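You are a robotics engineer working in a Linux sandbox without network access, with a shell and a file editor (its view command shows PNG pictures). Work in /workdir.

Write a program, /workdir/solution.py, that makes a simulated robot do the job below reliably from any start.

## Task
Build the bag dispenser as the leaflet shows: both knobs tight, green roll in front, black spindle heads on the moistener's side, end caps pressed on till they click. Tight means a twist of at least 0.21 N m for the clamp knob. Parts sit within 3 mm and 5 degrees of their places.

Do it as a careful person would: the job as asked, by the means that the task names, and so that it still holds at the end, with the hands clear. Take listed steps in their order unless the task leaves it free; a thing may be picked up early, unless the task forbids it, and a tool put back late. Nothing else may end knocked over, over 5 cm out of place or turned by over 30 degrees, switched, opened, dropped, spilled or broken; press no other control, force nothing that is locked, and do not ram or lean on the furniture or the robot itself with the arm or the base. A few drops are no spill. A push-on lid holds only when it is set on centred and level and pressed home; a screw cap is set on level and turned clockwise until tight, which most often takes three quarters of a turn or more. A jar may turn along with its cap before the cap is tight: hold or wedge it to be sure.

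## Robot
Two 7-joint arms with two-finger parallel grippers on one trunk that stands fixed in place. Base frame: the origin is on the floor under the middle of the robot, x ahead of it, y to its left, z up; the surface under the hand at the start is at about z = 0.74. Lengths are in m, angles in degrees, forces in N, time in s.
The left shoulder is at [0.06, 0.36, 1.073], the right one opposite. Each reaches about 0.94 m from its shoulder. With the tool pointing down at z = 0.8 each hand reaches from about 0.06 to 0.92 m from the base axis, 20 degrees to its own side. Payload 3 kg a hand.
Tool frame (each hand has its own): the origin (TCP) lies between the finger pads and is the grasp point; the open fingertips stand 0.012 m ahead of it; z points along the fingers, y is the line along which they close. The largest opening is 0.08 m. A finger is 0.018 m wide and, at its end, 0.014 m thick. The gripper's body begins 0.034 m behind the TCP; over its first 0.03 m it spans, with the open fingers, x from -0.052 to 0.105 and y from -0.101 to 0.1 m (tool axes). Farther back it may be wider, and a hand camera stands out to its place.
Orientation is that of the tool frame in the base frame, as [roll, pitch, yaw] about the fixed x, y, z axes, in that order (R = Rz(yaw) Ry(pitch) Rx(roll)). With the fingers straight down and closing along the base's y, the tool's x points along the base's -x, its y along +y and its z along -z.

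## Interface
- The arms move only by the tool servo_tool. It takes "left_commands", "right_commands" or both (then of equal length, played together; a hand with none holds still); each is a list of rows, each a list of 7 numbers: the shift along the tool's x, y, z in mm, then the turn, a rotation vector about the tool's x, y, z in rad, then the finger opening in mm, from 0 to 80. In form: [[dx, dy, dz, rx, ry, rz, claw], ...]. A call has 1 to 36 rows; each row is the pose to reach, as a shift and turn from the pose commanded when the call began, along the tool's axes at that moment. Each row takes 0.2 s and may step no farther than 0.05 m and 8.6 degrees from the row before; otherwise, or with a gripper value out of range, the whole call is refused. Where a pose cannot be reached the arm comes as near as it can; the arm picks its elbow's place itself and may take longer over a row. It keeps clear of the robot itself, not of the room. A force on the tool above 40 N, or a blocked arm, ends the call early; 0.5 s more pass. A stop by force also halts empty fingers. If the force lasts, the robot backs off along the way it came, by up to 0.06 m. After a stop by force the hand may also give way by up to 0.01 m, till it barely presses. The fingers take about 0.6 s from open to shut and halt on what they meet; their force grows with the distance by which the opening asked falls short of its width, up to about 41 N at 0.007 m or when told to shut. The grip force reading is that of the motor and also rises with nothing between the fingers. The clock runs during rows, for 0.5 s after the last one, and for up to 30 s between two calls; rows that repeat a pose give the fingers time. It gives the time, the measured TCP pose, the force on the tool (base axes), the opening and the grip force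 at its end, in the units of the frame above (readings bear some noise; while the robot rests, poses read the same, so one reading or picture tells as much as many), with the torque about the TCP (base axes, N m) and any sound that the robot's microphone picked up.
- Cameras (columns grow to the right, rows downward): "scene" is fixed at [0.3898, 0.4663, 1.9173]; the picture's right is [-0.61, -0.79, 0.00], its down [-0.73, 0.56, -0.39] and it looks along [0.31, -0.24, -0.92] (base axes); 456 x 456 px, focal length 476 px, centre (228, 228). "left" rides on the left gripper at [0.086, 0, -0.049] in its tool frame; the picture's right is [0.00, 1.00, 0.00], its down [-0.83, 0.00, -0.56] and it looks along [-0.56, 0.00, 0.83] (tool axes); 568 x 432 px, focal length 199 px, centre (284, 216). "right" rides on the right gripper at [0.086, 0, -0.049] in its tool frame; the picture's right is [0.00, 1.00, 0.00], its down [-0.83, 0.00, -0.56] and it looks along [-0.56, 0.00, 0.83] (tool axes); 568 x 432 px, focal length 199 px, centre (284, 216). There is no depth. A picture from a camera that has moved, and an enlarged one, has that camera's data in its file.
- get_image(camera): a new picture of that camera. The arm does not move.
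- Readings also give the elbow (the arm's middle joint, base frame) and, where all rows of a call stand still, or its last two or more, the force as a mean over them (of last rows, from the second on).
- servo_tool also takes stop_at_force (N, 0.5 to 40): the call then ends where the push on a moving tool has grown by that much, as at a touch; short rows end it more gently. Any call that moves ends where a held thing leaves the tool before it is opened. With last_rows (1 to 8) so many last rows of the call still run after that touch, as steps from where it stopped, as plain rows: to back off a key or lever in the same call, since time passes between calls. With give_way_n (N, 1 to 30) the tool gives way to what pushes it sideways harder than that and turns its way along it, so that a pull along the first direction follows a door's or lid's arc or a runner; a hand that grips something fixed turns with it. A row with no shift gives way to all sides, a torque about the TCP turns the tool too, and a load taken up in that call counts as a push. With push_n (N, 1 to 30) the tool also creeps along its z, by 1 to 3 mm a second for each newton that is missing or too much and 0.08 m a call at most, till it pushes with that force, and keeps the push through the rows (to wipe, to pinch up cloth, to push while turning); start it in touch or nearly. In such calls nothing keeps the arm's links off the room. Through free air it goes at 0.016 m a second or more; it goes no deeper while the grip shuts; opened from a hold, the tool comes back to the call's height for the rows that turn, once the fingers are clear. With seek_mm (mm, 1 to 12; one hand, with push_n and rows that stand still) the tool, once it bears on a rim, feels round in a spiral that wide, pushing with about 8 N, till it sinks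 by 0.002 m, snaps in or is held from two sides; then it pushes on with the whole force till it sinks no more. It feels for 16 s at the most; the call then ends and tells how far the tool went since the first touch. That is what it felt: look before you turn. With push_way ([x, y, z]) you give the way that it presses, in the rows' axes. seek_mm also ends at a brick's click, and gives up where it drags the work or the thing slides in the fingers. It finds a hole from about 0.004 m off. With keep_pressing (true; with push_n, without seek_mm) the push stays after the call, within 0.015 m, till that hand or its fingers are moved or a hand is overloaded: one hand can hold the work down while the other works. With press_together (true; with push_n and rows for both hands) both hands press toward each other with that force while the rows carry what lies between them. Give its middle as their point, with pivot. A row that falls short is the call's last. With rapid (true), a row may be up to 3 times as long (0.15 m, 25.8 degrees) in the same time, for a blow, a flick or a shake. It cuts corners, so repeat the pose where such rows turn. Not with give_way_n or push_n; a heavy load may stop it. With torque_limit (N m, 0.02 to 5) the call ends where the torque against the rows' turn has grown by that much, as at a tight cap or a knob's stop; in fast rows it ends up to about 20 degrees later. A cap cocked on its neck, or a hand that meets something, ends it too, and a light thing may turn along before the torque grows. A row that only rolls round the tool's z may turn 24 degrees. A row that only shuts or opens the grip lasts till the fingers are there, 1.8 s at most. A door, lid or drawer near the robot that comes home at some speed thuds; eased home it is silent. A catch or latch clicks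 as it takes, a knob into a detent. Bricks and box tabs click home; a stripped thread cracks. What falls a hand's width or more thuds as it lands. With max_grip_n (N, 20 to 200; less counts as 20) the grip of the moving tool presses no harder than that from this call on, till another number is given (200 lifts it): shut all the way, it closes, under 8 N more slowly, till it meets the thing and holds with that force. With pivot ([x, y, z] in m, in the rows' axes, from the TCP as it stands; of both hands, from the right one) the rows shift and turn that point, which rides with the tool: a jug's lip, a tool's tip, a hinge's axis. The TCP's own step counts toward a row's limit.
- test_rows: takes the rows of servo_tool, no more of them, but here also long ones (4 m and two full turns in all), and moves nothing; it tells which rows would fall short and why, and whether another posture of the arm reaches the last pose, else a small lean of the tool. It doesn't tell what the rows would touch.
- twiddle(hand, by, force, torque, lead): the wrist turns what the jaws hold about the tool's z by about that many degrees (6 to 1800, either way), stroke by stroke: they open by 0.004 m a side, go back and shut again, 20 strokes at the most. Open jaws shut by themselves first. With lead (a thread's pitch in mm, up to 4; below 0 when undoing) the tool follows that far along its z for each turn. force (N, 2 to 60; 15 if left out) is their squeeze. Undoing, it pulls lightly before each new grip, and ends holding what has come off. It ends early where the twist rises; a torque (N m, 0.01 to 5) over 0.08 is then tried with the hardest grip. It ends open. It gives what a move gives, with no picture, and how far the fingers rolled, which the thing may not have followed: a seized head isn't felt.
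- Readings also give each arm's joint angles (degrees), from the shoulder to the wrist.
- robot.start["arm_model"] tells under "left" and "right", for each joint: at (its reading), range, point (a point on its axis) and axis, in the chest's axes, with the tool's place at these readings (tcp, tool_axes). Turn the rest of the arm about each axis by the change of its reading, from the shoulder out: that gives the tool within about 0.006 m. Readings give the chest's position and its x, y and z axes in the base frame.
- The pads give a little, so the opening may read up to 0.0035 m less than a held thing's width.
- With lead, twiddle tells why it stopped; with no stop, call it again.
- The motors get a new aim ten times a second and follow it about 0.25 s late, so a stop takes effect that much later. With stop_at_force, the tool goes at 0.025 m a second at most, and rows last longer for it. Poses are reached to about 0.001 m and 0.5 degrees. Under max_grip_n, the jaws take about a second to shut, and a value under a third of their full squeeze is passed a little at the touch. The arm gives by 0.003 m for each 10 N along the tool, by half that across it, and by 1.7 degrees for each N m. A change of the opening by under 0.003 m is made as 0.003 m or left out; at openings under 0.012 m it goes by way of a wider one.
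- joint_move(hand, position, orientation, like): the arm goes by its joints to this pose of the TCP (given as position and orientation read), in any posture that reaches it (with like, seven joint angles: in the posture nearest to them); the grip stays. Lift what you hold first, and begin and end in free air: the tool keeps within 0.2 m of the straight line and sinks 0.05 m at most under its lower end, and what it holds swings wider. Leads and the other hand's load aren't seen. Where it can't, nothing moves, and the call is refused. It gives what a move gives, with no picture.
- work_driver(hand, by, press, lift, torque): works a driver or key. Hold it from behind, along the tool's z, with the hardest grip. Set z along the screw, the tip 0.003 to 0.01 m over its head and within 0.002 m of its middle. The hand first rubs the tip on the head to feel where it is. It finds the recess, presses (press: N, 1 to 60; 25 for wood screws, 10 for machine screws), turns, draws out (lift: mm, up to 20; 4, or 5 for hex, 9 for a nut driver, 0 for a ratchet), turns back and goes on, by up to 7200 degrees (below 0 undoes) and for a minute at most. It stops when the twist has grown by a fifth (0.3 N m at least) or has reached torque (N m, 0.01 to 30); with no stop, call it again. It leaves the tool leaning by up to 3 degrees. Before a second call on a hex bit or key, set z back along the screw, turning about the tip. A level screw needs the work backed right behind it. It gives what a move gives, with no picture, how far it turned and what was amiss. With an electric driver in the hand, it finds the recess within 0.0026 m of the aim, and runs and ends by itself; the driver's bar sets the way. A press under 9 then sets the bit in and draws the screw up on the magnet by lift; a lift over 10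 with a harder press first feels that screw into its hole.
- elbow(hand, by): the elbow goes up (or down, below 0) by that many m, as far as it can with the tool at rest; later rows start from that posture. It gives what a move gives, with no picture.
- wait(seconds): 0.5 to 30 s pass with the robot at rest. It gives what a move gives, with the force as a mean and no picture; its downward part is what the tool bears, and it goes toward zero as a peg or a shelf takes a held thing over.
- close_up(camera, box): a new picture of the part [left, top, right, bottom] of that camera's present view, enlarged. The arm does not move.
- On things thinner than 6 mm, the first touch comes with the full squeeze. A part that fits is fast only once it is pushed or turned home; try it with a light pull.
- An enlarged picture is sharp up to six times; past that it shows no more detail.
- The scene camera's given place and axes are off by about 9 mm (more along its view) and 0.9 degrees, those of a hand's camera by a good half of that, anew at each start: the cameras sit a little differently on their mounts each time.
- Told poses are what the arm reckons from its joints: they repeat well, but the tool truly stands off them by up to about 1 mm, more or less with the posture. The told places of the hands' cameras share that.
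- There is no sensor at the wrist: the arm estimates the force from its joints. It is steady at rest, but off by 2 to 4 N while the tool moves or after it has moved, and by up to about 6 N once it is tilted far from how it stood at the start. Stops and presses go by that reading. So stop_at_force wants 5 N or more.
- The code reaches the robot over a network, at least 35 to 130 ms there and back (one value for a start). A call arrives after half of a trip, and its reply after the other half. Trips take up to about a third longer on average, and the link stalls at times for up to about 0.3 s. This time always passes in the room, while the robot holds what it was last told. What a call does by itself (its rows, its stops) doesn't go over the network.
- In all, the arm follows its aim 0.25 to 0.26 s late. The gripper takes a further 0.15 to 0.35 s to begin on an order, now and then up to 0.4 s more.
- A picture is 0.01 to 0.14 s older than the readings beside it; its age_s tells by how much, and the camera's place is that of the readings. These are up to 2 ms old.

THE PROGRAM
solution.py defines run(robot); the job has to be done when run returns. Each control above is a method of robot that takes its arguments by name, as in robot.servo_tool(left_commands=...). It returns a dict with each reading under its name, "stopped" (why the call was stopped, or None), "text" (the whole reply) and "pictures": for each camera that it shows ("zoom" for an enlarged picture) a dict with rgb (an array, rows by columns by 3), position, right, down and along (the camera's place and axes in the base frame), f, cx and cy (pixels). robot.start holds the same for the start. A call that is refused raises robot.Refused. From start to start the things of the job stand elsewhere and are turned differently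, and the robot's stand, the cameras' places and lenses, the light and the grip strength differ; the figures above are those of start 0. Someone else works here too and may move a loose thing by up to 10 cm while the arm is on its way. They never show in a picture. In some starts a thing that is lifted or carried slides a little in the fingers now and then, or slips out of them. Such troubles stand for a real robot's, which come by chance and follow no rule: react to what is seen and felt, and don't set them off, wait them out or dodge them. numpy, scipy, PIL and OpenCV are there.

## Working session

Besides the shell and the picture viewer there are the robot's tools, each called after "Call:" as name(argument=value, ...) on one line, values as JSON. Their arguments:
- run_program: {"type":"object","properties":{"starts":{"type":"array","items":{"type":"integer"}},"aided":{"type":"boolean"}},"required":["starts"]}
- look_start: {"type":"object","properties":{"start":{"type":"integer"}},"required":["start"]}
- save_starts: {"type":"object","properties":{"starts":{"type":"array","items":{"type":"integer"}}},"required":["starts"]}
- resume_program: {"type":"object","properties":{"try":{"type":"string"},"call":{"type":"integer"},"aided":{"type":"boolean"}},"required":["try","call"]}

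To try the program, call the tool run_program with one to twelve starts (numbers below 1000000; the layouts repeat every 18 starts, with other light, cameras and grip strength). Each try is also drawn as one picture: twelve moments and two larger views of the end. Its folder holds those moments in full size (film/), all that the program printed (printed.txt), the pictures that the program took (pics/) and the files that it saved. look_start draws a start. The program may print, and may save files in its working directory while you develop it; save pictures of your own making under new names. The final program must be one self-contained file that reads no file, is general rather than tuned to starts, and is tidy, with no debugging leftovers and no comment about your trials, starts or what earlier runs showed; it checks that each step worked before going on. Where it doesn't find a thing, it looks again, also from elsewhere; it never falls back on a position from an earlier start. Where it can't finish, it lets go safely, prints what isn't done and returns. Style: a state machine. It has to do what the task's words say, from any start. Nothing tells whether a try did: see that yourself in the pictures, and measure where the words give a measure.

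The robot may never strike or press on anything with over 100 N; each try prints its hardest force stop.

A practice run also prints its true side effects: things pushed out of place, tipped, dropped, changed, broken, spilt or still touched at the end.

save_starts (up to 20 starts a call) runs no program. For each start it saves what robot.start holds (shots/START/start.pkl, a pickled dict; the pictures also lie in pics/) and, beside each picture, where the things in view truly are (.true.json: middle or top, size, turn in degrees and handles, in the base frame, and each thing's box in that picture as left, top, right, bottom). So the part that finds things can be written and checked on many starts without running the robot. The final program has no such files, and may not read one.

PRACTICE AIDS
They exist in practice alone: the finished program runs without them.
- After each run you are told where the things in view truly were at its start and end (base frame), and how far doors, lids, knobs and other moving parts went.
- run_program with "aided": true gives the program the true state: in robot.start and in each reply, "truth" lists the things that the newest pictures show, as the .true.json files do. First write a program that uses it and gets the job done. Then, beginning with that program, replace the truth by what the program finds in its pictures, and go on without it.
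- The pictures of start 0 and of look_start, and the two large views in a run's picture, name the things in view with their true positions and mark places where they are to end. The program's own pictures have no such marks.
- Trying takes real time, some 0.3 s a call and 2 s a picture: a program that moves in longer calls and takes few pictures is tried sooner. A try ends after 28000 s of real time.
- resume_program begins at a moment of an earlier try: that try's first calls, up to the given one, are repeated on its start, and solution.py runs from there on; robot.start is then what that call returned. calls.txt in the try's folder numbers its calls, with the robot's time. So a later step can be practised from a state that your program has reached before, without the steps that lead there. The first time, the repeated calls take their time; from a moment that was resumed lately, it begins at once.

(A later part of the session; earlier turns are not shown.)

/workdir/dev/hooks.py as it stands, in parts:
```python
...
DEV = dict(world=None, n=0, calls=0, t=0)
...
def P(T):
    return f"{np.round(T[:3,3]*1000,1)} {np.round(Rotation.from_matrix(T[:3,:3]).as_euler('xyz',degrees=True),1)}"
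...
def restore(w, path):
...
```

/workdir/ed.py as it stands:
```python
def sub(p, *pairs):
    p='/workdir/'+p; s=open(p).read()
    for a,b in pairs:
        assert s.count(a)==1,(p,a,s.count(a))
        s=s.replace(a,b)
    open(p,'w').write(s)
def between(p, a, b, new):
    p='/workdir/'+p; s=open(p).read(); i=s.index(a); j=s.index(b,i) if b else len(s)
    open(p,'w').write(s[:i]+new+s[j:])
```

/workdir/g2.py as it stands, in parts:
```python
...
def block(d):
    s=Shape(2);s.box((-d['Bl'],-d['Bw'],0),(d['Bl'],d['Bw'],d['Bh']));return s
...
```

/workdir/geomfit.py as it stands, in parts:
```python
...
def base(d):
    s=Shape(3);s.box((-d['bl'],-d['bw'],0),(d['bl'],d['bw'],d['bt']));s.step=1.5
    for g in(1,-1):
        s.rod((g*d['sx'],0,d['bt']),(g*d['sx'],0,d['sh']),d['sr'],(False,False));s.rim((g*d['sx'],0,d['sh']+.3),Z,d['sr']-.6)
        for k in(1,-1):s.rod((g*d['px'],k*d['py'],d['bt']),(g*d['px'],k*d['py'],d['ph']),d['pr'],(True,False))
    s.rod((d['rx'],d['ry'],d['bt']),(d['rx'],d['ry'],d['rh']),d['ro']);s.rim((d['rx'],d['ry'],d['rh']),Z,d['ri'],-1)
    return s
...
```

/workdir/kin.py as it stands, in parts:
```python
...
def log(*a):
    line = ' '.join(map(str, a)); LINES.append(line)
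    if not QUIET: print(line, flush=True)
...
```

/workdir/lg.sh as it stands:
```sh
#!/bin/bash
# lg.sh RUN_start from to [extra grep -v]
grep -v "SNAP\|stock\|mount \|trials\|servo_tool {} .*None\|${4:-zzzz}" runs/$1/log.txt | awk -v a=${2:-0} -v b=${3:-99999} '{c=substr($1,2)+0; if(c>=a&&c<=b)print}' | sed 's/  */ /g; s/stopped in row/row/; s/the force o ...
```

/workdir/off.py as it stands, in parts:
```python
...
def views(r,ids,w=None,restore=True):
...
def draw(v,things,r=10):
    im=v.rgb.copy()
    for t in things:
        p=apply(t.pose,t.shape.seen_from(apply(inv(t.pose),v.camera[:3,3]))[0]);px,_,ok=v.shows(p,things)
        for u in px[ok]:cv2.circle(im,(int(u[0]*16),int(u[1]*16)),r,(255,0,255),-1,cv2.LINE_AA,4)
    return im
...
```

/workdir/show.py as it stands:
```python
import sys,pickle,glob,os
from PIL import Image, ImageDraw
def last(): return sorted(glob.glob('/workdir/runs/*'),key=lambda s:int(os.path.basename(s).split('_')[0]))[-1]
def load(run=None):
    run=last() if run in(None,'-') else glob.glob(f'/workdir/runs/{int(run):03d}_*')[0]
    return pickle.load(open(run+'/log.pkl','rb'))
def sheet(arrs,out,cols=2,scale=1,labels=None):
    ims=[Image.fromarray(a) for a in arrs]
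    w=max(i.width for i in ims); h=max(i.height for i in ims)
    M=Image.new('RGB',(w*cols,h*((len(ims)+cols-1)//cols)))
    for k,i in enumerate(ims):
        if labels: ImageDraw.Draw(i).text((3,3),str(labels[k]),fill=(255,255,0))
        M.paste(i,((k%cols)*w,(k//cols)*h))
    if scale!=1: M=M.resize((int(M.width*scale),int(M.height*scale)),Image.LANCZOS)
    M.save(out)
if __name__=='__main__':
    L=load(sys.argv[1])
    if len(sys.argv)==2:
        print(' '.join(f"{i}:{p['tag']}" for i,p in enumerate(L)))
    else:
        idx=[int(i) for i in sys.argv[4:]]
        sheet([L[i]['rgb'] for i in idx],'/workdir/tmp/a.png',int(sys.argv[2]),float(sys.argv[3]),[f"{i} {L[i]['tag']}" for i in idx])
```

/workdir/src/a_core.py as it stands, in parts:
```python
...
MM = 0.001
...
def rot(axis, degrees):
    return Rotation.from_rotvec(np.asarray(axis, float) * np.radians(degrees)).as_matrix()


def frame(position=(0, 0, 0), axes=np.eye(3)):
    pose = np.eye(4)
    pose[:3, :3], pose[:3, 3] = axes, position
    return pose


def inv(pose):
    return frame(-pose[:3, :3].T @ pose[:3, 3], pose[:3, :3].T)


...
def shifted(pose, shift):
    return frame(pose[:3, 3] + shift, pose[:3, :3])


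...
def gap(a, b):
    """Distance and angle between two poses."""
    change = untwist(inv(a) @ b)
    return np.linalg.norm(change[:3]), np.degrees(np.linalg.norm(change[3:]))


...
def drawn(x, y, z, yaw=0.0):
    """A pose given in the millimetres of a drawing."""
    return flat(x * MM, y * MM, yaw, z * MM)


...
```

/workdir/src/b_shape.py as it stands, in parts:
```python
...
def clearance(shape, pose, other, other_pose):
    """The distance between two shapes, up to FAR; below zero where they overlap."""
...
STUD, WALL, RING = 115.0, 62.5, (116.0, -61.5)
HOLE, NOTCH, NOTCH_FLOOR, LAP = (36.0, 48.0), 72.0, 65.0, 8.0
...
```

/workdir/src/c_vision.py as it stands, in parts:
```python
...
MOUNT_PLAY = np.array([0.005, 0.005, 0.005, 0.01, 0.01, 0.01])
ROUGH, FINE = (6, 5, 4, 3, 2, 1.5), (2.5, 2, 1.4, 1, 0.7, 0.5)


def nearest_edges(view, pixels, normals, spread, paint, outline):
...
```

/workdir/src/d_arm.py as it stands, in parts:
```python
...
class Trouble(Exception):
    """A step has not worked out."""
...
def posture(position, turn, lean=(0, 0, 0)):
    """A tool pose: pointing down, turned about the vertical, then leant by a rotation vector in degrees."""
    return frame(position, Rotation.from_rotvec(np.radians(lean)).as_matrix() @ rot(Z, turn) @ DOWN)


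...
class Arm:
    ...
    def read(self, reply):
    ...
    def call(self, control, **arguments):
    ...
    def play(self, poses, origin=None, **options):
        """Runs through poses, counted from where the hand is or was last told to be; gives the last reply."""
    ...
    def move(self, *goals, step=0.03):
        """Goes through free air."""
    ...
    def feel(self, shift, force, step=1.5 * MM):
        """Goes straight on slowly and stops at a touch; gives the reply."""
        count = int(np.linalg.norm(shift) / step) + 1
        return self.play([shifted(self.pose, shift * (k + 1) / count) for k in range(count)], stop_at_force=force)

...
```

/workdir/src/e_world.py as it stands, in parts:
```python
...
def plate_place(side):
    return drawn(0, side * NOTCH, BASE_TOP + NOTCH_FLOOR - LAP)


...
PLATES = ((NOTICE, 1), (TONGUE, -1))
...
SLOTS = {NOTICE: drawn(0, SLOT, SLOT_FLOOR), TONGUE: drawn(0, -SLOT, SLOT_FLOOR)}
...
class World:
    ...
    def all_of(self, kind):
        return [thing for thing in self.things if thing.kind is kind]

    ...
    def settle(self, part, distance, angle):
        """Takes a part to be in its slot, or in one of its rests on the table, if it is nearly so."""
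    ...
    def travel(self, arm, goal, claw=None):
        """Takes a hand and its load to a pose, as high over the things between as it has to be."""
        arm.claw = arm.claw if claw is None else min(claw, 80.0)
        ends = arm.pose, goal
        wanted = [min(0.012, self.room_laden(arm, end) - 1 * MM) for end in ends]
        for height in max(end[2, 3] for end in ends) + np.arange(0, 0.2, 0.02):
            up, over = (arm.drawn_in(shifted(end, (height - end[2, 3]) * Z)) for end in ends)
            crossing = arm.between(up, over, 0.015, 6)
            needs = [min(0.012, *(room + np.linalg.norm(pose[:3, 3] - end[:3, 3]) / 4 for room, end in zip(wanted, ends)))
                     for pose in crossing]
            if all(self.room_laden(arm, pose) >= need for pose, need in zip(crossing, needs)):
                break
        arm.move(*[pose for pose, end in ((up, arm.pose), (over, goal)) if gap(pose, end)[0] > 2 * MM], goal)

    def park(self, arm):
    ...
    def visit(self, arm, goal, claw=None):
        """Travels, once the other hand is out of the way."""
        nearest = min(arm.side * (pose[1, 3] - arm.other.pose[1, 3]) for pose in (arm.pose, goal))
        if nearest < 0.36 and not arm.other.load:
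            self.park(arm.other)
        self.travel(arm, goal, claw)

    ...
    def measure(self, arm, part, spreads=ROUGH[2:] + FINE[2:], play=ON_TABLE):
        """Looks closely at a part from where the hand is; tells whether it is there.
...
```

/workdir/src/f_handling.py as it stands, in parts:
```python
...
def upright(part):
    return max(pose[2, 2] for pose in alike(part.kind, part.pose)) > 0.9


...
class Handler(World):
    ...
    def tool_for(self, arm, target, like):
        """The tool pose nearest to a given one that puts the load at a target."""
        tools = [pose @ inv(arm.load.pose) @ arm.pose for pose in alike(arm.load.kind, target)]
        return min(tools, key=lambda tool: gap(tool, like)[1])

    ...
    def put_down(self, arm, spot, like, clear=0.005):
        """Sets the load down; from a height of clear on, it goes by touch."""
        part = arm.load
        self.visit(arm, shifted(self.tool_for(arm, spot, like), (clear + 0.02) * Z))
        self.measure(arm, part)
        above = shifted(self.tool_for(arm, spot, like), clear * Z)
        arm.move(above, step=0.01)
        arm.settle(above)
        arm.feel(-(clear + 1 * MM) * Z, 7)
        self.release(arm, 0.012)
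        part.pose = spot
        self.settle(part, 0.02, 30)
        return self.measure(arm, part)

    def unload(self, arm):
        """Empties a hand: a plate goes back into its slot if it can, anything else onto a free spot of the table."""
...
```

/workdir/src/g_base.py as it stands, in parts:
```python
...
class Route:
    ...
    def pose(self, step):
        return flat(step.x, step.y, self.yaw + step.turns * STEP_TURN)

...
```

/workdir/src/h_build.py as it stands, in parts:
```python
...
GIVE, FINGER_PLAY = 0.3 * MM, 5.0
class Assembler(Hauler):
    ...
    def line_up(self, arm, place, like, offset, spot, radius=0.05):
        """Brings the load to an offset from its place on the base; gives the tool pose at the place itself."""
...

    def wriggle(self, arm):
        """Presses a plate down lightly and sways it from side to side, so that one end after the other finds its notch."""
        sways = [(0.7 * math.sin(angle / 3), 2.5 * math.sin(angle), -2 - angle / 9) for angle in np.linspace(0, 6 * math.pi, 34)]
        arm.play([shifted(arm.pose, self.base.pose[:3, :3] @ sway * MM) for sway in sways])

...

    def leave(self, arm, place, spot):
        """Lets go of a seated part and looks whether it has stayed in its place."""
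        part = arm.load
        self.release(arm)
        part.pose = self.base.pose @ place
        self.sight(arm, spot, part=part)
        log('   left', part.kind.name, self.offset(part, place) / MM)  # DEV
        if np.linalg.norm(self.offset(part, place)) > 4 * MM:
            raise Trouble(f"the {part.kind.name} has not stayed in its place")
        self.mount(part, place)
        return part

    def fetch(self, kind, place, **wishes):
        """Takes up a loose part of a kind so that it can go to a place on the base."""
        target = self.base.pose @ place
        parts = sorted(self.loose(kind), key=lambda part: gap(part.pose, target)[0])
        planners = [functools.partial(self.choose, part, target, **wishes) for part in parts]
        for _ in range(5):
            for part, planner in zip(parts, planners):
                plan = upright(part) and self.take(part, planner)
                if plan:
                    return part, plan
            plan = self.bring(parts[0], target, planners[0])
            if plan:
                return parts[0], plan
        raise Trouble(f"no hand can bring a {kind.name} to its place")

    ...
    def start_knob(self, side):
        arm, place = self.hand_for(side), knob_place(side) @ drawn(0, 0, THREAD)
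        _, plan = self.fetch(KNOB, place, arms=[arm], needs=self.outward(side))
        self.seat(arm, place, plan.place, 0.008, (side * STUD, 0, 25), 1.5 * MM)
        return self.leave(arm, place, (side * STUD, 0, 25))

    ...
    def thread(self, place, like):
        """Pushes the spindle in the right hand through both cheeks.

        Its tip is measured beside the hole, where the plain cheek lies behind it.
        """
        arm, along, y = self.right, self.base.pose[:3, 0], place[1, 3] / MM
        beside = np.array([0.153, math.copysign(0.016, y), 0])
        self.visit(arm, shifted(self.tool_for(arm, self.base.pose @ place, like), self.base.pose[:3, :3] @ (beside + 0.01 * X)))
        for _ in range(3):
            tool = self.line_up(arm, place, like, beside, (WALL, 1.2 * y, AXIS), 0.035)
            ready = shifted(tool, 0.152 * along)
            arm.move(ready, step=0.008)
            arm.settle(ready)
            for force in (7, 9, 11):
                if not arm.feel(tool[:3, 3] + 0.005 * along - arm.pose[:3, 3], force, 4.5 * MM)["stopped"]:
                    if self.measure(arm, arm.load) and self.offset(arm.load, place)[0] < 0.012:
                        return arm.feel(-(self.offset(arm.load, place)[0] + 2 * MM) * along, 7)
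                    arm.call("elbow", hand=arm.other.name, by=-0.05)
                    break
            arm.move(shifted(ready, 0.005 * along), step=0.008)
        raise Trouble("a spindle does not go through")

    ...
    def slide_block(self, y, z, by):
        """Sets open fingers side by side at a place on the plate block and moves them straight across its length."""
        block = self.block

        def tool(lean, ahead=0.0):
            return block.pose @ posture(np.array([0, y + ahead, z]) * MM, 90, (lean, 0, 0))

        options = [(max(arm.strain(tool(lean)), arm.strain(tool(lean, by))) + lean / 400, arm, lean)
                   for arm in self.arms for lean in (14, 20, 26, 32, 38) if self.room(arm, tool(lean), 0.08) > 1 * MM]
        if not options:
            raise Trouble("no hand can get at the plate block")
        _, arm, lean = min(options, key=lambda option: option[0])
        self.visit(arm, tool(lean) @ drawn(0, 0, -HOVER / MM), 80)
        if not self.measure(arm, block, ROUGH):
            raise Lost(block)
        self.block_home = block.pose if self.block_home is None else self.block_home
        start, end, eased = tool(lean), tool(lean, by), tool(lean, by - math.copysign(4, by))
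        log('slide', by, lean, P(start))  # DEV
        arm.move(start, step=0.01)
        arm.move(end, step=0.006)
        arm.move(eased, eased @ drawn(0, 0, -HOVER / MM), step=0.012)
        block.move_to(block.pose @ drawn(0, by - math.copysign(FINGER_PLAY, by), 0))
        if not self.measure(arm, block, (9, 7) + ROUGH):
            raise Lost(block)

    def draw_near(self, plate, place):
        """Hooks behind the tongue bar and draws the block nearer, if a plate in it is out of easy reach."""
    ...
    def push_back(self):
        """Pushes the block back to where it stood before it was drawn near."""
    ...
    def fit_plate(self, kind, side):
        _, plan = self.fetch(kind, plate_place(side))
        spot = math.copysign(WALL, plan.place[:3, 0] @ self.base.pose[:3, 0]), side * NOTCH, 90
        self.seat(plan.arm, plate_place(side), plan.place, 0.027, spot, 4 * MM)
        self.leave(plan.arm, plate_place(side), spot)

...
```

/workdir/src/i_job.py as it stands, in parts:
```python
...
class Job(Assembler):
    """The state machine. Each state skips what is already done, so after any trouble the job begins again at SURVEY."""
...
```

```bash
cd /workdir && python3 - <<'E'
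from off import *
ims=[];ids=[]
for r,i in (('48.100',10),('48.100',11),('48.102',11),('48.102',12),('48.102',37),('48.102',38),('48.102',59),('48.102',60),('48.101',111)):
    w,(v,)=views(r,[i]); ims.append(draw(v,w.things)); ids.append(f'{r}/{i}')
sheet(ims,'tmp/a.png',3,.9,ids)
E
W=200 ./lg.sh 048_start100 18 40 | head -20;  W=200 ./lg.sh 048_start102 18 44 | head -20
```

```text
[19 41s v8] STATE BASE
[19 41s v8] route 43 ['red roll'] [798.9 43.2 740. ] [0. 0. -17.1]
[19 41s v8] take red roll left [726.3 280.5 770.6] [-165. 0. 93.9] [727. 350. 770.8] [180. 0. 93.9]
[21 69s v9] measure left red roll 0.59 [-0.05 -0.76 0. ] [0. 0. 0.15]
[28 77s v10] measure left red roll held 0.79 [0.15 -0.51 0.95] [-0. -0.27 -0.05]
[30 79s v11] measure left red roll held 0.75 [-0.03 -0. -0.03] [-0. -0.01 0.05]
[35 85s v11] left servo_tool {'stop_at_force': 7} [728. 349.4 770.5] [179.7 -0.1 94.1] F [-1. 0.3 3.2] M [-0.18 -0.02 -0.09] w 51.1 39.9 | None {}
[38 89s v12] measure left red roll 0.19 [0. 0. 0.] [0. 0. 0.]
[38 89s v12] TROUBLE BASE the red roll is not where it was thought to be
[38 89s v12] STATE RECOVER
[19 41s v8] STATE BASE
[19 41s v8] route 13 [] [785. 92.7 740. ] [0. 0. -115.4]
[21 65s v9] measure left base 0.86 [-0.08 0.77 0. ] [0. 0. -0.04]
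[24 71s v9] haul 2 (1, 0) left 90 0.0 [1.4 14.6 5. ] 7.3 [725.1 -32.8 767.3] [179.8 -0.1 155. ]
[26 74s v9] missed [-0.28 -7.7 0.6 ] [0. 0. 0.] chest axes: [[1.0, 0.0, 0.0], [0.0, 1.0, 0.0], [0.0, 0.0, 1.0]]
[28 75s v10] measure left base 0.94 [-5.77 -0.51 -0. ] [0. 0. -0.22]
[30 79s v11] measure left base 0.78 [-0.97 -0.28 -0. ] [0. 0. -0.05]
[33 86s v11] haul 3 (0, -1) left 180 0.0 [-1.4 -1.1 -8. ] 7.3 [664. -2.1 767.9] [179.9 -0.1 -130.5]
[36 90s v12] measure left base 0.88 [2.07 -0.27 -0. ] [0. 0. -0.43]
[38 92s v13] measure left base 0.78 [0.12 0.25 -0. ] [0. 0. 0.37]
[41 99s v13] left servo_tool {} [772.8 203.2 780.6] [-178.9 -0.1 -118.4] F [1.7 1. -0.3] M [-0.01 0.23 0.01] w 0.0 17.1 | row 12 (left hand): the held thing left the tool; the commanded pose is now th
[41 99s v13] haul 7 (0, 1) left 180 0.0 [1.7 1. -0.3] 0.0 [772.8 203.2 780.6] [-178.9 -0.1 -118.4]
[43 102s v13] TROUBLE BASE the base is not where it was thought to be
[43 102s v13] STATE RECOVER
```

View /workdir/tmp/a.png

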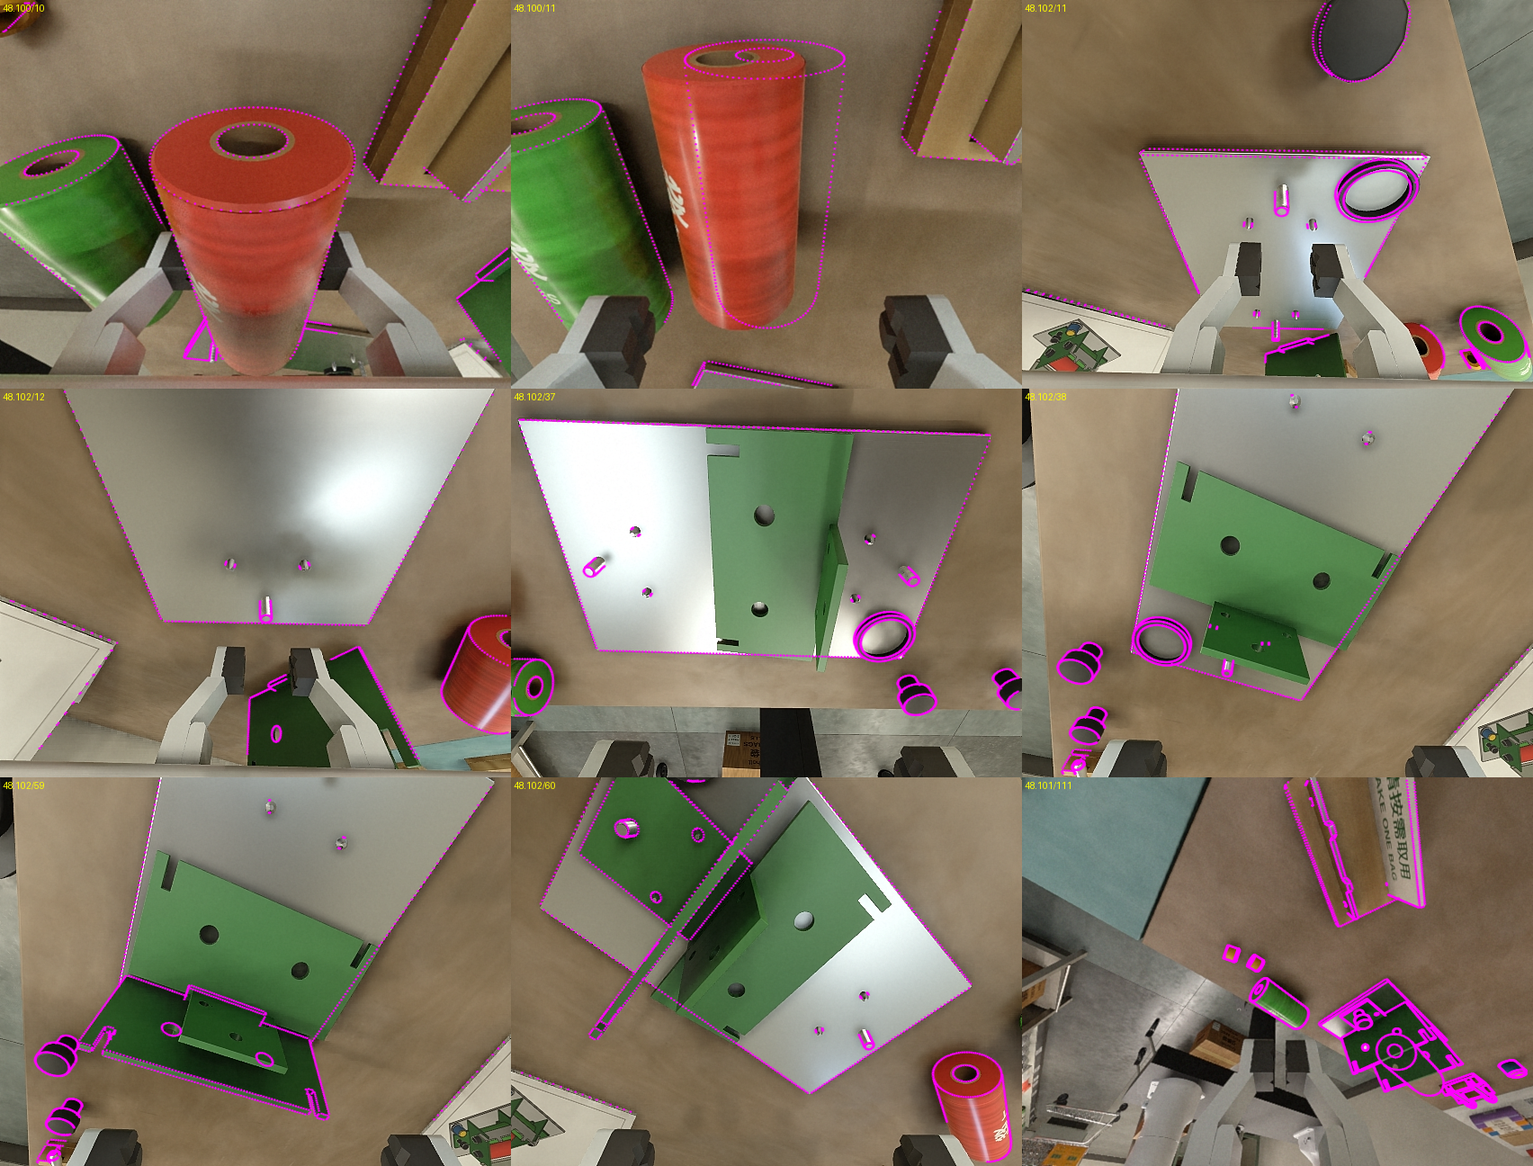

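```bash
cd /workdir && W=190 ./lg.sh 048_start100 920 1016 "STATE\|sight"; echo ...; W=190 ./lg.sh 048_start100 1079 1150 "STATE"
```

```text
[925 1993s v257] measure left plate block 0.94 [0.07 -0.13 0. ] [0. 0. -0.08]
[925 1993s v257] slide -45.0 14 [829. 455.7 778. ] [180. 14. 179.5]
[929 2000s v258] measure left plate block 0.94 [0.33 6.15 0. ] [0. 0. 0.05]
[929 2000s v258] take notice plate left [832.2 455.4 813. ] [180. 0. 89.6] [723.7 82.1 869.6] [-180. 0. 92.1]
[931 2005s v259] measure left notice plate 0.91 [0.06 -0.33 0. ] [0. 0. 0.03]
[938 2014s v260] measure left notice plate held 0.94 [0.11 -0.44 -0.49] [-0.3 -0.18 -0.06]
[952 2033s v264] left servo_tool {'stop_at_force': 8} [724.2 81.1 870.2] [180. -0.3 92. ] F [0.3 0.3 0. ] M [-0.26 -0.02 -0.04] w 5.2 39.8 | row 22 (left hand): touch
[952 2033s v264] short [0.57 -0.71 1.14]
[956 2037s v266] left notice plate [1.26 -0.2 0.57]
[956 2037s v266] take tongue bar left [776.2 455.8 775.5] [-180. 0. 89.6] [580.3 77.3 832.4] [-179.8 -0. 92.2]
[958 2042s v267] measure left tongue bar 0.72 [-0.67 0.58 0. ] [0. 0. -0.04]
[965 2052s v268] measure left tongue bar held 0.7 [0.26 0.28 0.08] [0.11 0.05 0.01]
[979 2070s v272] left servo_tool {'stop_at_force': 8} [578.8 77.5 848.1] [179.7 1.1 91.7] F [0.6 0.1 -1. ] M [-0.09 0.01 0.04] w 4.4 39.9 | row 14 (left hand): touch
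[979 2070s v272] short [-0.21 0.17 16.27]
[981 2078s v272] left servo_tool {'stop_at_force': 8} [578.9 77.4 846.7] [179.5 1.2 91.7] F [1. -0.5 1.1] M [-0.1 0.03 -0.12] w 4.4 39.7 | row 3 (left hand): touch
[981 2078s v272] short [-0.11 0.07 14.87]
[995 2093s v276] left servo_tool {'stop_at_force': 8} [580. 75. 847.8] [-179.8 3. 91.8] F [1.4 -0.4 -1.1] M [-0.07 0.03 -0.06] w 4.4 40.4 | row 14 (left hand): touch
[995 2093s v276] short [0.98 0.41 16.39]
[997 2103s v276] left servo_tool {'stop_at_force': 8} [579.5 74.5 840.3] [-180. 2.6 92. ] F [1.7 -0.1 0.5] M [-0.04 -0.13 0.1 ] w 4.4 39.9 | row 8 (left hand): touch
[997 2103s v276] short [0.48 -0.09 8.89]
[1011 2120s v280] left servo_tool {'stop_at_force': 8} [579.9 74.2 840.5] [-179.8 3.1 92. ] F [0.8 -0.4 0.2] M [0.07 -0.02 -0.06] w 4.4 40.4 | row 19 (left hand): touch
[1011 2120s v280] short [0.86 0.08 8.86]
[1013 2128s v280] left servo_tool {'stop_at_force': 8} [579.8 74. 840.3] [-179.7 3.5 92.1] F [1. -0.4 -1.8] M [-0.18 -0.25 0.03] w 4.4 40.6 | row 4 (left hand): touch
[1013 2128s v280] short [0.76 -0.12 8.66]
[1014 2130s v280] TROUBLE PLATES the tongue bar does not go into its place
[1016 2136s v281] measure left tongue bar held 0.5 [0.49 0.02 0.38] [0.04 -0.75 0.08]
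...
[1079 2281s v303] examine tongue bar 0.73 [663.8 240.2 749.2] [0. 7.2 92.5]
[1079 2281s v303] take tongue bar left [663.7 243.7 776.5] [-180. 7.2 92.5] [579.5 77.2 832.3] [-180. 0. 92.1]
[1081 2288s v304] measure left tongue bar 0.54 [-0.76 -0. -0.1 ] [0.01 -0. -0.09]
[1088 2297s v305] measure left tongue bar held 0.8 [0.36 -0.17 0.02] [-0.1 -0.45 0.25]
[1091 2300s v307] sight base 0.53 [-0.04 0.01 -0.11] [0.03 0. 0.12] tongue bar 0.87 [0.01 0.08 -0.28] [-0.01 0.08 -0.11]
[1097 2306s v309] sight base 0.59 [0.23 -0.42 -0.19] [-0.01 -0.03 -0.18] tongue bar 0.73 [-0.03 -0.06 -0.14] [0.1 -0.09 0.05]
[1102 2314s v309] left servo_tool {'stop_at_force': 8} [579.5 76.3 851.1] [179.7 0.4 91.7] F [0.9 -0.8 -1.1] M [-0.07 0.03 0.01] w 4.4 40.1 | row 12 (left hand): touch
[1102 2314s v309] short [0.5 -0.66 18.38]
[1104 2324s v309] left servo_tool {'stop_at_force': 8} [579.5 76.3 832.9] [179.8 -0.3 91.9] F [2.8 -2.1 4.2] M [0.31 -0.06 0.15] w 4.4 39.8 | None {}
[1104 2324s v309] short [0.5 -0.66 0.18]
[1108 2328s v311] sight base 0.55 [-0.06 0.24 -0.37] [-0.13 -0.05 0.15] tongue bar 0.70 [0.34 0.05 -0.02] [-0.01 -0. -0.06]
[1108 2328s v311] left tongue bar [0.24 -0.33 -0. ]
[1110 2334s v312] measure left plate block 0.85 [0.12 0.56 -0. ] [0. 0. -0.09]
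[1110 2334s v312] slide 38.855162945349846 14 [736.7 456.2 759. ] [180. 14. 179.5]
[1112 2338s v312] left servo_tool {} [753. 456.4 759.3] [179.8 14.2 179.5] F [0. 0. -0.5] M [-0.24 -0.1 -0.11] w 79.9 0.0 | row 5 (left hand): the force on the tool passed its limit at 40 N 
[1112 2338s v312] missed [21.83 0.34 -5.75] [-0.19 -0.2 0.05] row 5 (left hand): the force on the tool passed its limit at 40 N (the readings are from after the stop); the commanded pose is 
[1112 2338s v312] TROUBLE PLATES the left hand did not get there: row 5 (left hand): the force on the tool passed its limit at 40 N (the readings are from after the stop); the commanded pose
[1134 2392s v321] measure left plate block 0.85 [-0.07 0.04 0. ] [0. 0. -0.1]
[1134 2392s v321] slide 28.51583640643784 14 [746.5 456.6 759. ] [180. 14. 179.4]
[1138 2399s v322] measure left plate block 0.87 [-0.18 -1.85 -0. ] [0. 0. -0.15]
[1138 2399s v322] take moistener right [816.4 -350. 763. ] [180. 12. -136.1] [594.4 -38.4 770.9] [179.9 11.9 -117.9]
[1140 2405s v323] measure right moistener 0.6 [-0.04 -0.73 0. ] [0. 0. -0.]
[1147 2414s v324] measure right moistener held 0.54 [2.23 2.19 -1.23] [0.82 -0.95 -0. ]
[1149 2417s v324] DROP moistener [690. -168.9 773. ] [0.2 -0.5 9.3]
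[1149 2417s v324] SLIP moistener 0.0 [690. -168.9 773. ] [0.2 -0.5 9.4]
[1149 2417s v324] TROUBLE MOISTENER the moistener has slipped in the fingers
```

```bash
cd /workdir && python3 off.py 48.100 3 0.9 270 271 275 279 278 280 311 257 321
```

```text
(no output)
```

View /workdir/tmp/a.png

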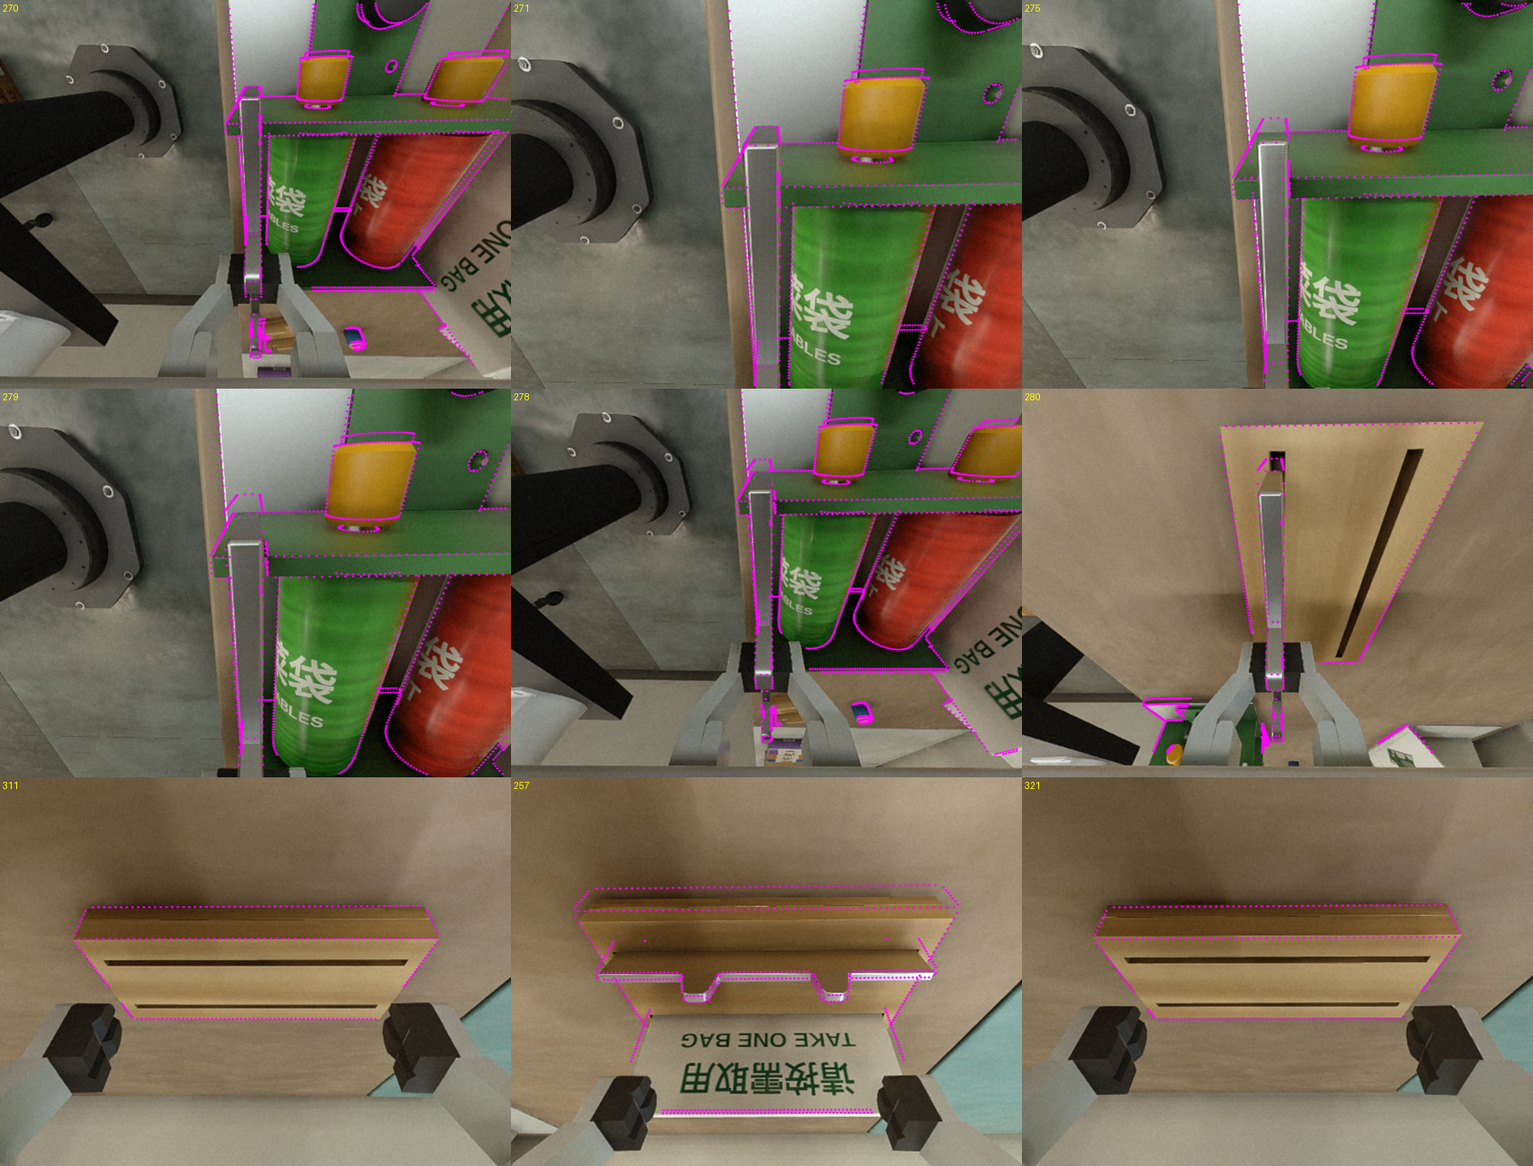

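```bash
cd /workdir && python3 -c "
import json
d=json.load(open('shots/0/pics/000_scene.true.json'))
for t in d['things']:
    if t['name'] in('tongue bar','dispenser cheek'): print(t)
"; grep -n "SNAP PLATES" runs/048_start100/log.txt | head -2; cat src/g_base.py | sed -n 120,190p
```

```text
{'name': 'dispenser cheek', 'centre': [0.857, -0.126, 0.782], 'size': [0.084, 0.166, 0.085], 'yaw': -49.0, 'tilt': 0, 'foot_top_z': [0.74, 0.825], 'box': [265, 134, 328, 164]}
{'name': 'dispenser cheek', 'centre': [0.913, 0.34, 0.782], 'size': [0.084, 0.166, 0.085], 'yaw': 88.0, 'tilt': 0, 'foot_top_z': [0.74, 0.825], 'box': [130, 183, 177, 243]}
{'name': 'tongue bar', 'centre': [0.9, 0.507, 0.771], 'size': [0.156, 0.005, 0.046], 'yaw': -102.0, 'tilt': 0, 'foot_top_z': [0.748, 0.794], 'box': [66, 247, 127, 276]}
466:[923 1988s v256] SNAP PLATES
542:[1042 2186s v290] SNAP PLATES
        tool = self.stud_tool(self.base.pose, leg[0].stud, angle)
        if arm.strain(tool) > 1 or self.room(arm, tool, 0.024, [self.base]) < 0.006:
            return []
        for count, step in enumerate(leg):
            before, tool = tool, self.stud_tool(route.pose(step), step.stud, angle)
            if (arm.strain(tool) > 1 or abs(arm.turn_of(tool) - arm.turn_of(before)) > 90
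                    or self.room(arm, tool, 0.024, [self.base]) < 0.006):
                return leg[:count]
        return leg

    def haul(self, route, steps):
        """Takes a stud and leads the base through a run of like steps; gives the number of steps done.

        The stud creeps out along the pads, so the fingers close as nearly as they can along the way it goes.
        """
        stud, move = steps[0].stud, steps[0].move
        run = list(itertools.takewhile(lambda step: (step.stud, step.move) == (stud, move), steps[:7]))
        insets = [route.inset(step) for step in run]
        climbs = min(insets) < 0.025 and insets[-1] >= insets[0]
        options = []
        for arm, angle in itertools.product(self.arms, range(0, 360, 15)):
            skew = abs(wrap(angle - 90 * move[0], 180))
            leg = self.steps_followed(arm, angle, route, run[:3] if climbs or skew > 15 else run)
            distance, turn = gap(arm.pose, self.stud_tool(self.base.pose, stud, angle))
            if leg:
                options.append((skew / 20 + distance * 4 + turn / 100 - len(leg), skew, arm, angle, leg))
        if not options:
            tool = self.stud_tool(self.base.pose, stud, 0)
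            self.set_aside(min(self.loose(CHEEK), key=lambda cheek: gap(cheek.pose, tool)[0]), route.swept(steps))
            return 0
        _, skew, arm, angle, leg = min(options, key=lambda option: option[0])
        self.visit(arm, shifted(self.stud_tool(self.base.pose, stud, angle), 0.04 * Z), 24)
        if not self.measure(arm, self.base):
            raise Lost(self.base)
        tool = self.stud_tool(self.base.pose, stud, angle)
        arm.move(tool, step=0.015)
        arm.set_claw(0)
        if not 0.004 < arm.opening < 0.011:
            raise Lost(self.base)
        tools = [tool] + [self.stud_tool(route.pose(step), stud, angle) for step in leg]
        tools[-1] = shifted(tools[-1], 1.5 * MM * unit(tools[-1][:3, 3] - tools[-2][:3, 3]))
        corners = [tool] + [shifted(corner, (0.011 if climbs else 0.007) * Z) for corner in tools] + [tools[-1]]
        pace = 0.004 if climbs or skew > 15 else 0.01
        reply = arm.play([pose for a, b in zip(corners, corners[1:]) for pose in arm.between(a, b, pace)], tool)
        log('   haul', len(leg), move, arm.name, angle, skew, arm.force, round(arm.opening*1000,1), P(arm.pose))  # DEV
        self.base.pose = route.pose(leg[-1])
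        arm.set_claw(24)
        arm.move(shifted(arm.pose, 0.04 * Z), step=0.015)
        if reply["stopped"] or not self.measure(arm, self.base, (12, 9) + ROUGH):
            raise Lost(self.base)
        return len(leg)

    def square_base(self):
        """Follows a route for as long as the base keeps to it; tells whether the base is in place."""
        route = Route(self)
        steps = route.plan(self.stud)
        if not steps:
            return True
        blockers = route.in_the_way(steps)
        log('route', len(steps), [b.kind.name for b in blockers], P(self.base.pose))  # DEV
        if blockers:
            self.set_aside(blockers[0], route.swept(steps))
        while steps and not blockers:
            count = self.haul(route, steps)
            if not count:
                break
            distance, askew = gap(self.base.pose, route.pose(steps[count - 1]))
            self.stud, steps = steps[0].stud, steps[count:]
            if distance > 0.007 or askew > 2.5:
                break
        return False
```

```bash
cd /workdir && cat > tmp/e1.py <<'E'
from ed import *
between('src/h_build.py','    def wriggle(self, arm):','    def leave(self','''    def sink(self, arm, tool):
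        """Lowers the load by touch; gives by how much it stays above its place."""
        arm.feel((tool[2, 3] - arm.pose[2, 3] - 3 * MM) * Z, 8)
        log('   short', (inv(self.base.pose)[:3, :3] @ (arm.pose[:3, 3] - tool[:3, 3])) / MM)  # DEV
        return arm.pose[2, 3] - tool[2, 3]

    def drop_in(self, arm, tool):
        """Lowers a part onto its pins or into its ring, and feels round for them if it stays up; tells whether it is in."""
        if self.sink(arm, tool) > 1.4 * MM:
            arm.play([arm.pose] * 4, push_n=10, seek_mm=3, push_way=(-arm.pose[2, :3]).tolist())
        return arm.pose[2, 3] - tool[2, 3] < 1.4 * MM

    def sway(self, arm, tool, way, heights, force):
        """Sways to and fro about a pose, along the axes of the base, while going through some heights above it."""
        shifts = [height * Z + math.sin(k * math.pi / 4) * way for k, height in enumerate(heights)]
        arm.play([shifted(tool, self.base.pose[:3, :3] @ shift * MM) for shift in shifts], stop_at_force=force)

    def sway_in(self, arm, tool):
        """A plate sways across its length until both ends have found their notches, then along it until its laps are over the walls."""
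        self.sway(arm, tool, 1.8 * Y, np.linspace(29, 16.5, 49), 20)
        short = self.sink(arm, tool)
        if 4 * MM < short < (LAP + 4) * MM:
            self.sway(arm, arm.pose, 3.2 * X, np.linspace(-1.5, -3.5, 25), 12)
            short = self.sink(arm, tool)
        return short < 4 * MM

    def seat(self, arm, place, like, entry, spot):
        """Lowers the load into its place on the base, where it begins to engage at a height of entry."""
        lower = self.sway_in if arm.load.kind in SLOTS else self.drop_in
        self.visit(arm, shifted(self.tool_for(arm, self.base.pose @ place, like), (entry + 0.018) * Z))
        for _ in range(3):
            tool = self.line_up(arm, place, like, (entry + 3 * MM) * Z, spot)
            if lower(arm, tool):
                return
            arm.move(shifted(tool, (entry + 0.006) * Z), step=0.005)
        raise Trouble(f"the {arm.load.kind.name} does not go into its place")

''')
sub('src/h_build.py',
("(side * STUD, 0, 25), 1.5 * MM)","(side * STUD, 0, 25))"),
("0.027, spot, 4 * MM)","0.028, spot)"),
("""        \"\"\"Takes up a loose part of a kind so that it can go to a place on the base.\"\"\"
""","""        \"\"\"Takes up a loose part of a kind so that it can go to a place on the base. One that has fallen comes first.\"\"\"
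"""),
("""        planners = [functools""","""        fallen = [part for part in parts if not upright(part) or clearance(part.shape, part.pose, self.base.shape, self.base.pose) < 3 * MM]
        parts = fallen[:1] or parts
        planners = [functools"""),
("""        start, end, eased = tool(lean), tool(lean, by), tool(lean, by - math.copysign(4, by))
""","""        way = math.copysign(1, by)
        start, under_way, end, eased = tool(lean), tool(lean, 15 * way, 3), tool(lean, by, 5), tool(lean, by - 4 * way, 5)
"""),
("""        def tool(lean, ahead=0.0):
            return block.pose @ posture(np.array([0, y + ahead, z]) * MM, 90, (lean, 0, 0))
""","""        def tool(lean, ahead=0.0, rise=0.0):
            return block.pose @ posture(np.array([0, y + ahead, z + rise]) * MM, 90, (lean, 0, 0))
"""),
("        arm.move(end, step=0.006)\n","        arm.move(under_way, end, step=0.005)\n"),
("drawn(0, by - math.copysign(FINGER_PLAY, by), 0))","drawn(0, by - FINGER_PLAY * way, 0))"),
("""        \"\"\"Sets open fingers side by side at a place on the plate block and moves them straight across its length.\"\"\"
""","""        \"\"\"Sets open fingers side by side at a place on the plate block and moves them across its length.

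        They rise a little as they go, so that their friction cannot wedge the block against the table.
        \"\"\"
"""),
("self.measure(arm, block, (9, 7) + ROUGH)","self.measure(arm, block, WIDE)"),
("""                    arm.call("elbow", hand=arm.other.name, by=-0.05)
""","""                    arm.call("elbow", hand=arm.other.name, by=-0.05)  # the other arm may be in the way
"""))
sub('src/g_base.py',("(12, 9) + ROUGH","WIDE"))
sub('src/f_handling.py',("(12, 9) + ROUGH","WIDE"),
("""        return self.measure(arm, part)

    def unload""","""        return self.measure(arm, part) or self.measure(arm, part, WIDE)

    def unload"""))
sub('src/c_vision.py',("ROUGH, FINE = (6, 5, 4, 3, 2, 1.5), (2.5, 2, 1.4, 1, 0.7, 0.5)\n","ROUGH, FINE = (6, 5, 4, 3, 2, 1.5), (2.5, 2, 1.4, 1, 0.7, 0.5)\nWIDE = (12, 9) + ROUGH\n"))
sub('src/e_world.py',
("""        arm.move(*[pose for pose, end in ((up, arm.pose), (over, goal)) if gap(pose, end)[0] > 2 * MM], goal)
""","""        corners = [pose for pose, end in ((up, arm.pose), (over, goal)) if gap(pose, end)[0] > 2 * MM]
        arm.move(*corners, goal, step=0.015 if arm.load else 0.03)
"""),
("""as high over the things between as it has to be.\"\"\"""","""as high over the things between as it has to be, and gently when laden.\"\"\""""))
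E
PYTHONPATH=. python3 tmp/e1.py && cat > dev/m_x.py <<'E'
def run(robot):
    w = Job(robot); restore(w, '/workdir/runs/048_start100/s/923.pkl')
    for a in w.arms: a.read(robot.start)
    for kind, side in PLATES:
        place = plate_place(side)
        w.draw_near(w.all_of(kind)[0], place)
        _, plan = w.fetch(kind, place); arm = plan.arm
        spot = math.copysign(WALL, plan.place[:3, 0] @ w.base.pose[:3, 0]), side * NOTCH, 90
        w.visit(arm, shifted(w.tool_for(arm, w.base.pose @ place, plan.place), 0.046 * Z))
        for bias in ((0, 0, 0), (1.8, 0, 0), (-1.8, 0, 0), (0, 1.2, 0), (0, -1.2, 0), (0, 0, .7), (0, 0, -.7), (1.5, -.8, .5), (0, 0, 0)):
            tool = w.line_up(arm, place, plan.place, 0.031 * Z, spot)
            tool = frame(tool[:3, 3] + w.base.pose[:3, :3] @ (bias[0], bias[1], 0) * MM, rot(Z, bias[2]) @ tool[:3, :3])
            arm.move(shifted(tool, 0.031 * Z), step=.008); arm.settle(shifted(tool, 0.031 * Z))
            ok = w.sway_in(arm, tool); log('RESULT', kind.name, bias, ok, P(inv(arm.pose) @ arm.load.pose))
            arm.move(shifted(arm.pose, 0.02 * Z), shifted(tool, 0.034 * Z), step=0.005)
        w.seat(arm, place, plan.place, .028, spot); w.leave(arm, place, spot)
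    w.push_back()
E
python3 build.py x && python3 kin.py 0 | cut -c1-200
```

```text
2426 lines
0 OK  11s sim 668 hauls 13 takes 14 {'end': 1} {} set()
```

Call:
resume_program(try="048_start100", call=923)

```text
start 100: the program ran to its end; ended at 2686 s after 438 calls; force stops 0; side effects: none; picture: runs/049_start100/film.png
truly, at the start (base frame, m): dispenser base middle [0.799, 0.043, 0.754], turned -17.0 degrees; dispenser cheek middle [0.894, -0.164, 0.782], turned -85.0 degrees; dispenser cheek middle [0.975, 0.287, 0.782], turned 2.0 degrees; green produce roll middle [0.646, 0.321, 0.765], turned -171.0 degrees; roll spindle middle [0.621, -0.359, 0.766], turned -156.0 degrees; red produce roll middle [0.725, 0.28, 0.765], turned -176.0 degrees; roll spindle middle [0.677, -0.338, 0.766], turned -156.0 degrees; tongue bar middle [0.81, 0.456, 0.771], turned -90.0 degrees; notice plate middle [0.866, 0.456, 0.785], turned -90.0 degrees; finger moistener middle [0.817, -0.351, 0.756], turned 139.0 degrees; clamp knob middle [0.643, -0.154, 0.755], turned -120.0 degrees; clamp knob middle [0.718, -0.153, 0.755], turned -79.0 degrees; end cap middle [0.629, 0.435, 0.751], turned -146.0 degrees; end cap middle [0.736, 0.476, 0.751], turned 143.0 degrees; spindle rest middle [0.644, -0.337, 0.754], turned -69.0 degrees; plate block middle [0.838, 0.456, 0.75], turned -90.0 degrees
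truly, at the end (base frame, m): dispenser base middle [0.652, 0.079, 0.754], turned -88.0 degrees; dispenser cheek middle [0.655, -0.011, 0.79], turned -88.0 degrees; dispenser cheek middle [0.648, 0.171, 0.79], turned 92.0 degrees; green produce roll middle [0.615, 0.079, 0.792], turned -178.0 degrees; roll spindle middle [0.616, 0.076, 0.795], turned -177.0 degrees; red produce roll middle [0.688, 0.08, 0.792], turned -178.0 degrees; roll spindle middle [0.688, 0.078, 0.795], turned -178.0 degrees; tongue bar middle [0.58, 0.076, 0.828], turned -88.0 degrees; notice plate middle [0.724, 0.083, 0.842], turned -88.0 degrees; finger moistener middle [0.817, -0.351, 0.756], turned 139.0 degrees; clamp knob middle [0.656, -0.036, 0.768], turned -122.0 degrees; clamp knob middle [0.647, 0.194, 0.768], turned 8.0 degrees; end cap middle [0.685, 0.157, 0.795], turned 2.0 degrees; end cap middle [0.612, 0.155, 0.795], turned -178.0 degrees; plate block middle [0.837, 0.456, 0.75], turned -91.0 degrees; bread bag roll middle [0.674, -0.687, 0.762], turned 0.0 degrees
```

```bash
cd /workdir && grep "RESULT\|short\|touch\|as much\|left \(notice\|tongue\)\|slide" runs/049_start100/log.txt | sed 's/  */ /g; s/\[ /[/g; s/.*servo_tool {.stop_at_force.: \([0-9]*\)}.*F \(\[[^]]*\]\).*in row \([0-9]*\).*/   stop\1 row \3/; s/^\[[^]]*\]//' | tr '\n' ' ' | sed 's/RESULT/\nRESULT/g; s/stop8 row [0-9]*//g; s/  */ /g' | cut -c1-260
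```

```text
 slide -45.0 14 [828.7 455.7 778. ] [180. 14. 179.5] measure left notice plate 0.74 [0.35 0.87 0. ] [0. 0. 0.26] measure left notice plate held 0.93 [-0.17 -0.4 -0.32] [-0.26 -0.18 -0.07] short [-0.08 0.34 0.99] 
RESULT notice plate (0, 0, 0) True [0.2 -0.3 64.6] [179.8 0.2 -179.9] short [-0.5 0.11 0.92] 
RESULT notice plate (1.8, 0, 0) True [0.3 -0.2 64.5] [179.8 0.1 -179.9] short [1.35 0.28 0.81] 
RESULT notice plate (-1.8, 0, 0) True [0.6 -0.2 64.5] [179.8 -0.2 -179.9] short [-0.09 -0.79 1.02] 
RESULT notice plate (0, 1.2, 0) True [0.5 -0.2 64.6] [179.8 -0.1 -179.9] short [-0.81 0.77 1.09] 
RESULT notice plate (0, -1.2, 0) True [0.4 -0.3 64.6] [179.8 -0. -179.9] short [3.84 0.11 16.6 ] 
RESULT notice plate (0, 0, 0.7) False [0.3 -0.2 64.7] [179.8 0.1 -179.9] short [4.65 -0.08 16.01] 
RESULT notice plate (0, 0, -0.7) False [3.7 -0.1 64.4] [179.8 -2.8 -180. ] short [-0.3 0.3 -0.29] 
RESULT notice plate (1.5, -0.8, 0.5) True [8.4 -0.1 64.4] [179.9 -6.8 -179.9] short [-0.03 0.35 -0.28] 
RESULT notice plate (0, 0, 0) True [8.5 -0.1 64.6] [179.9 -6.7 -179.9] short [0.11 -0.13 -0.44] left notice plate [-0.8 0.47 0.69] measure left tongue bar 0.72 [-0.06 1.85 0. ] [0. 0. 0.44] measure left tongue bar held 0.61 [0.66 0.31 0.57] [-0. 0.18 0.06] sho
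RESULT tongue bar (0, 0, 0) False [-0.6 0.2 26.3] [180. -0.6 179.8] short [-0.52 0.82 -0.06] 
RESULT tongue bar (1.8, 0, 0) True [-1.6 0.1 27.1] [179.8 1.7 179.9] short [1.24 0.36 0.21] 
RESULT tongue bar (-1.8, 0, 0) True [-1.6 0.1 27.1] [179.8 1.6 179.9] short [0.9 -0.26 -0.49] 
RESULT tongue bar (0, 1.2, 0) True [-1.5 0.1 27.6] [179.9 0.9 179.8] short [-0.3 1.75 0.01] 
RESULT tongue bar (0, -1.2, 0) True [-1.6 0. 27.1] [179.7 1.3 179.8] short [0.75 0.03 0.13] 
RESULT tongue bar (0, 0, 0.7) True [-1.6 0.1 27.1] [180. 1.4 179.9] short [0.37 -0.21 18.2 ] 
RESULT tongue bar (0, 0, -0.7) False [-1.6 0.1 27.1] [179.8 1.4 179.9] short [-0.72 0.3 17.77] 
RESULT tongue bar (1.5, -0.8, 0.5) False [-1.9 0. 27.6] [179.7 1.9 179.9] short [0.08 0.28 -0.02] 
RESULT tongue bar (0, 0, 0) True [-2.2 -0. 27.1] [179.7 2.7 180. ] short [-0.85 0.43 14.94] short [1.12 0.53 11.14] short [-0.47 0.79 3.04] left tongue bar [0.91 -0.1 0.01] slide 42.42136315078937 14 [734. 456.8 759. ] [-180. 14. 179.4] 
```

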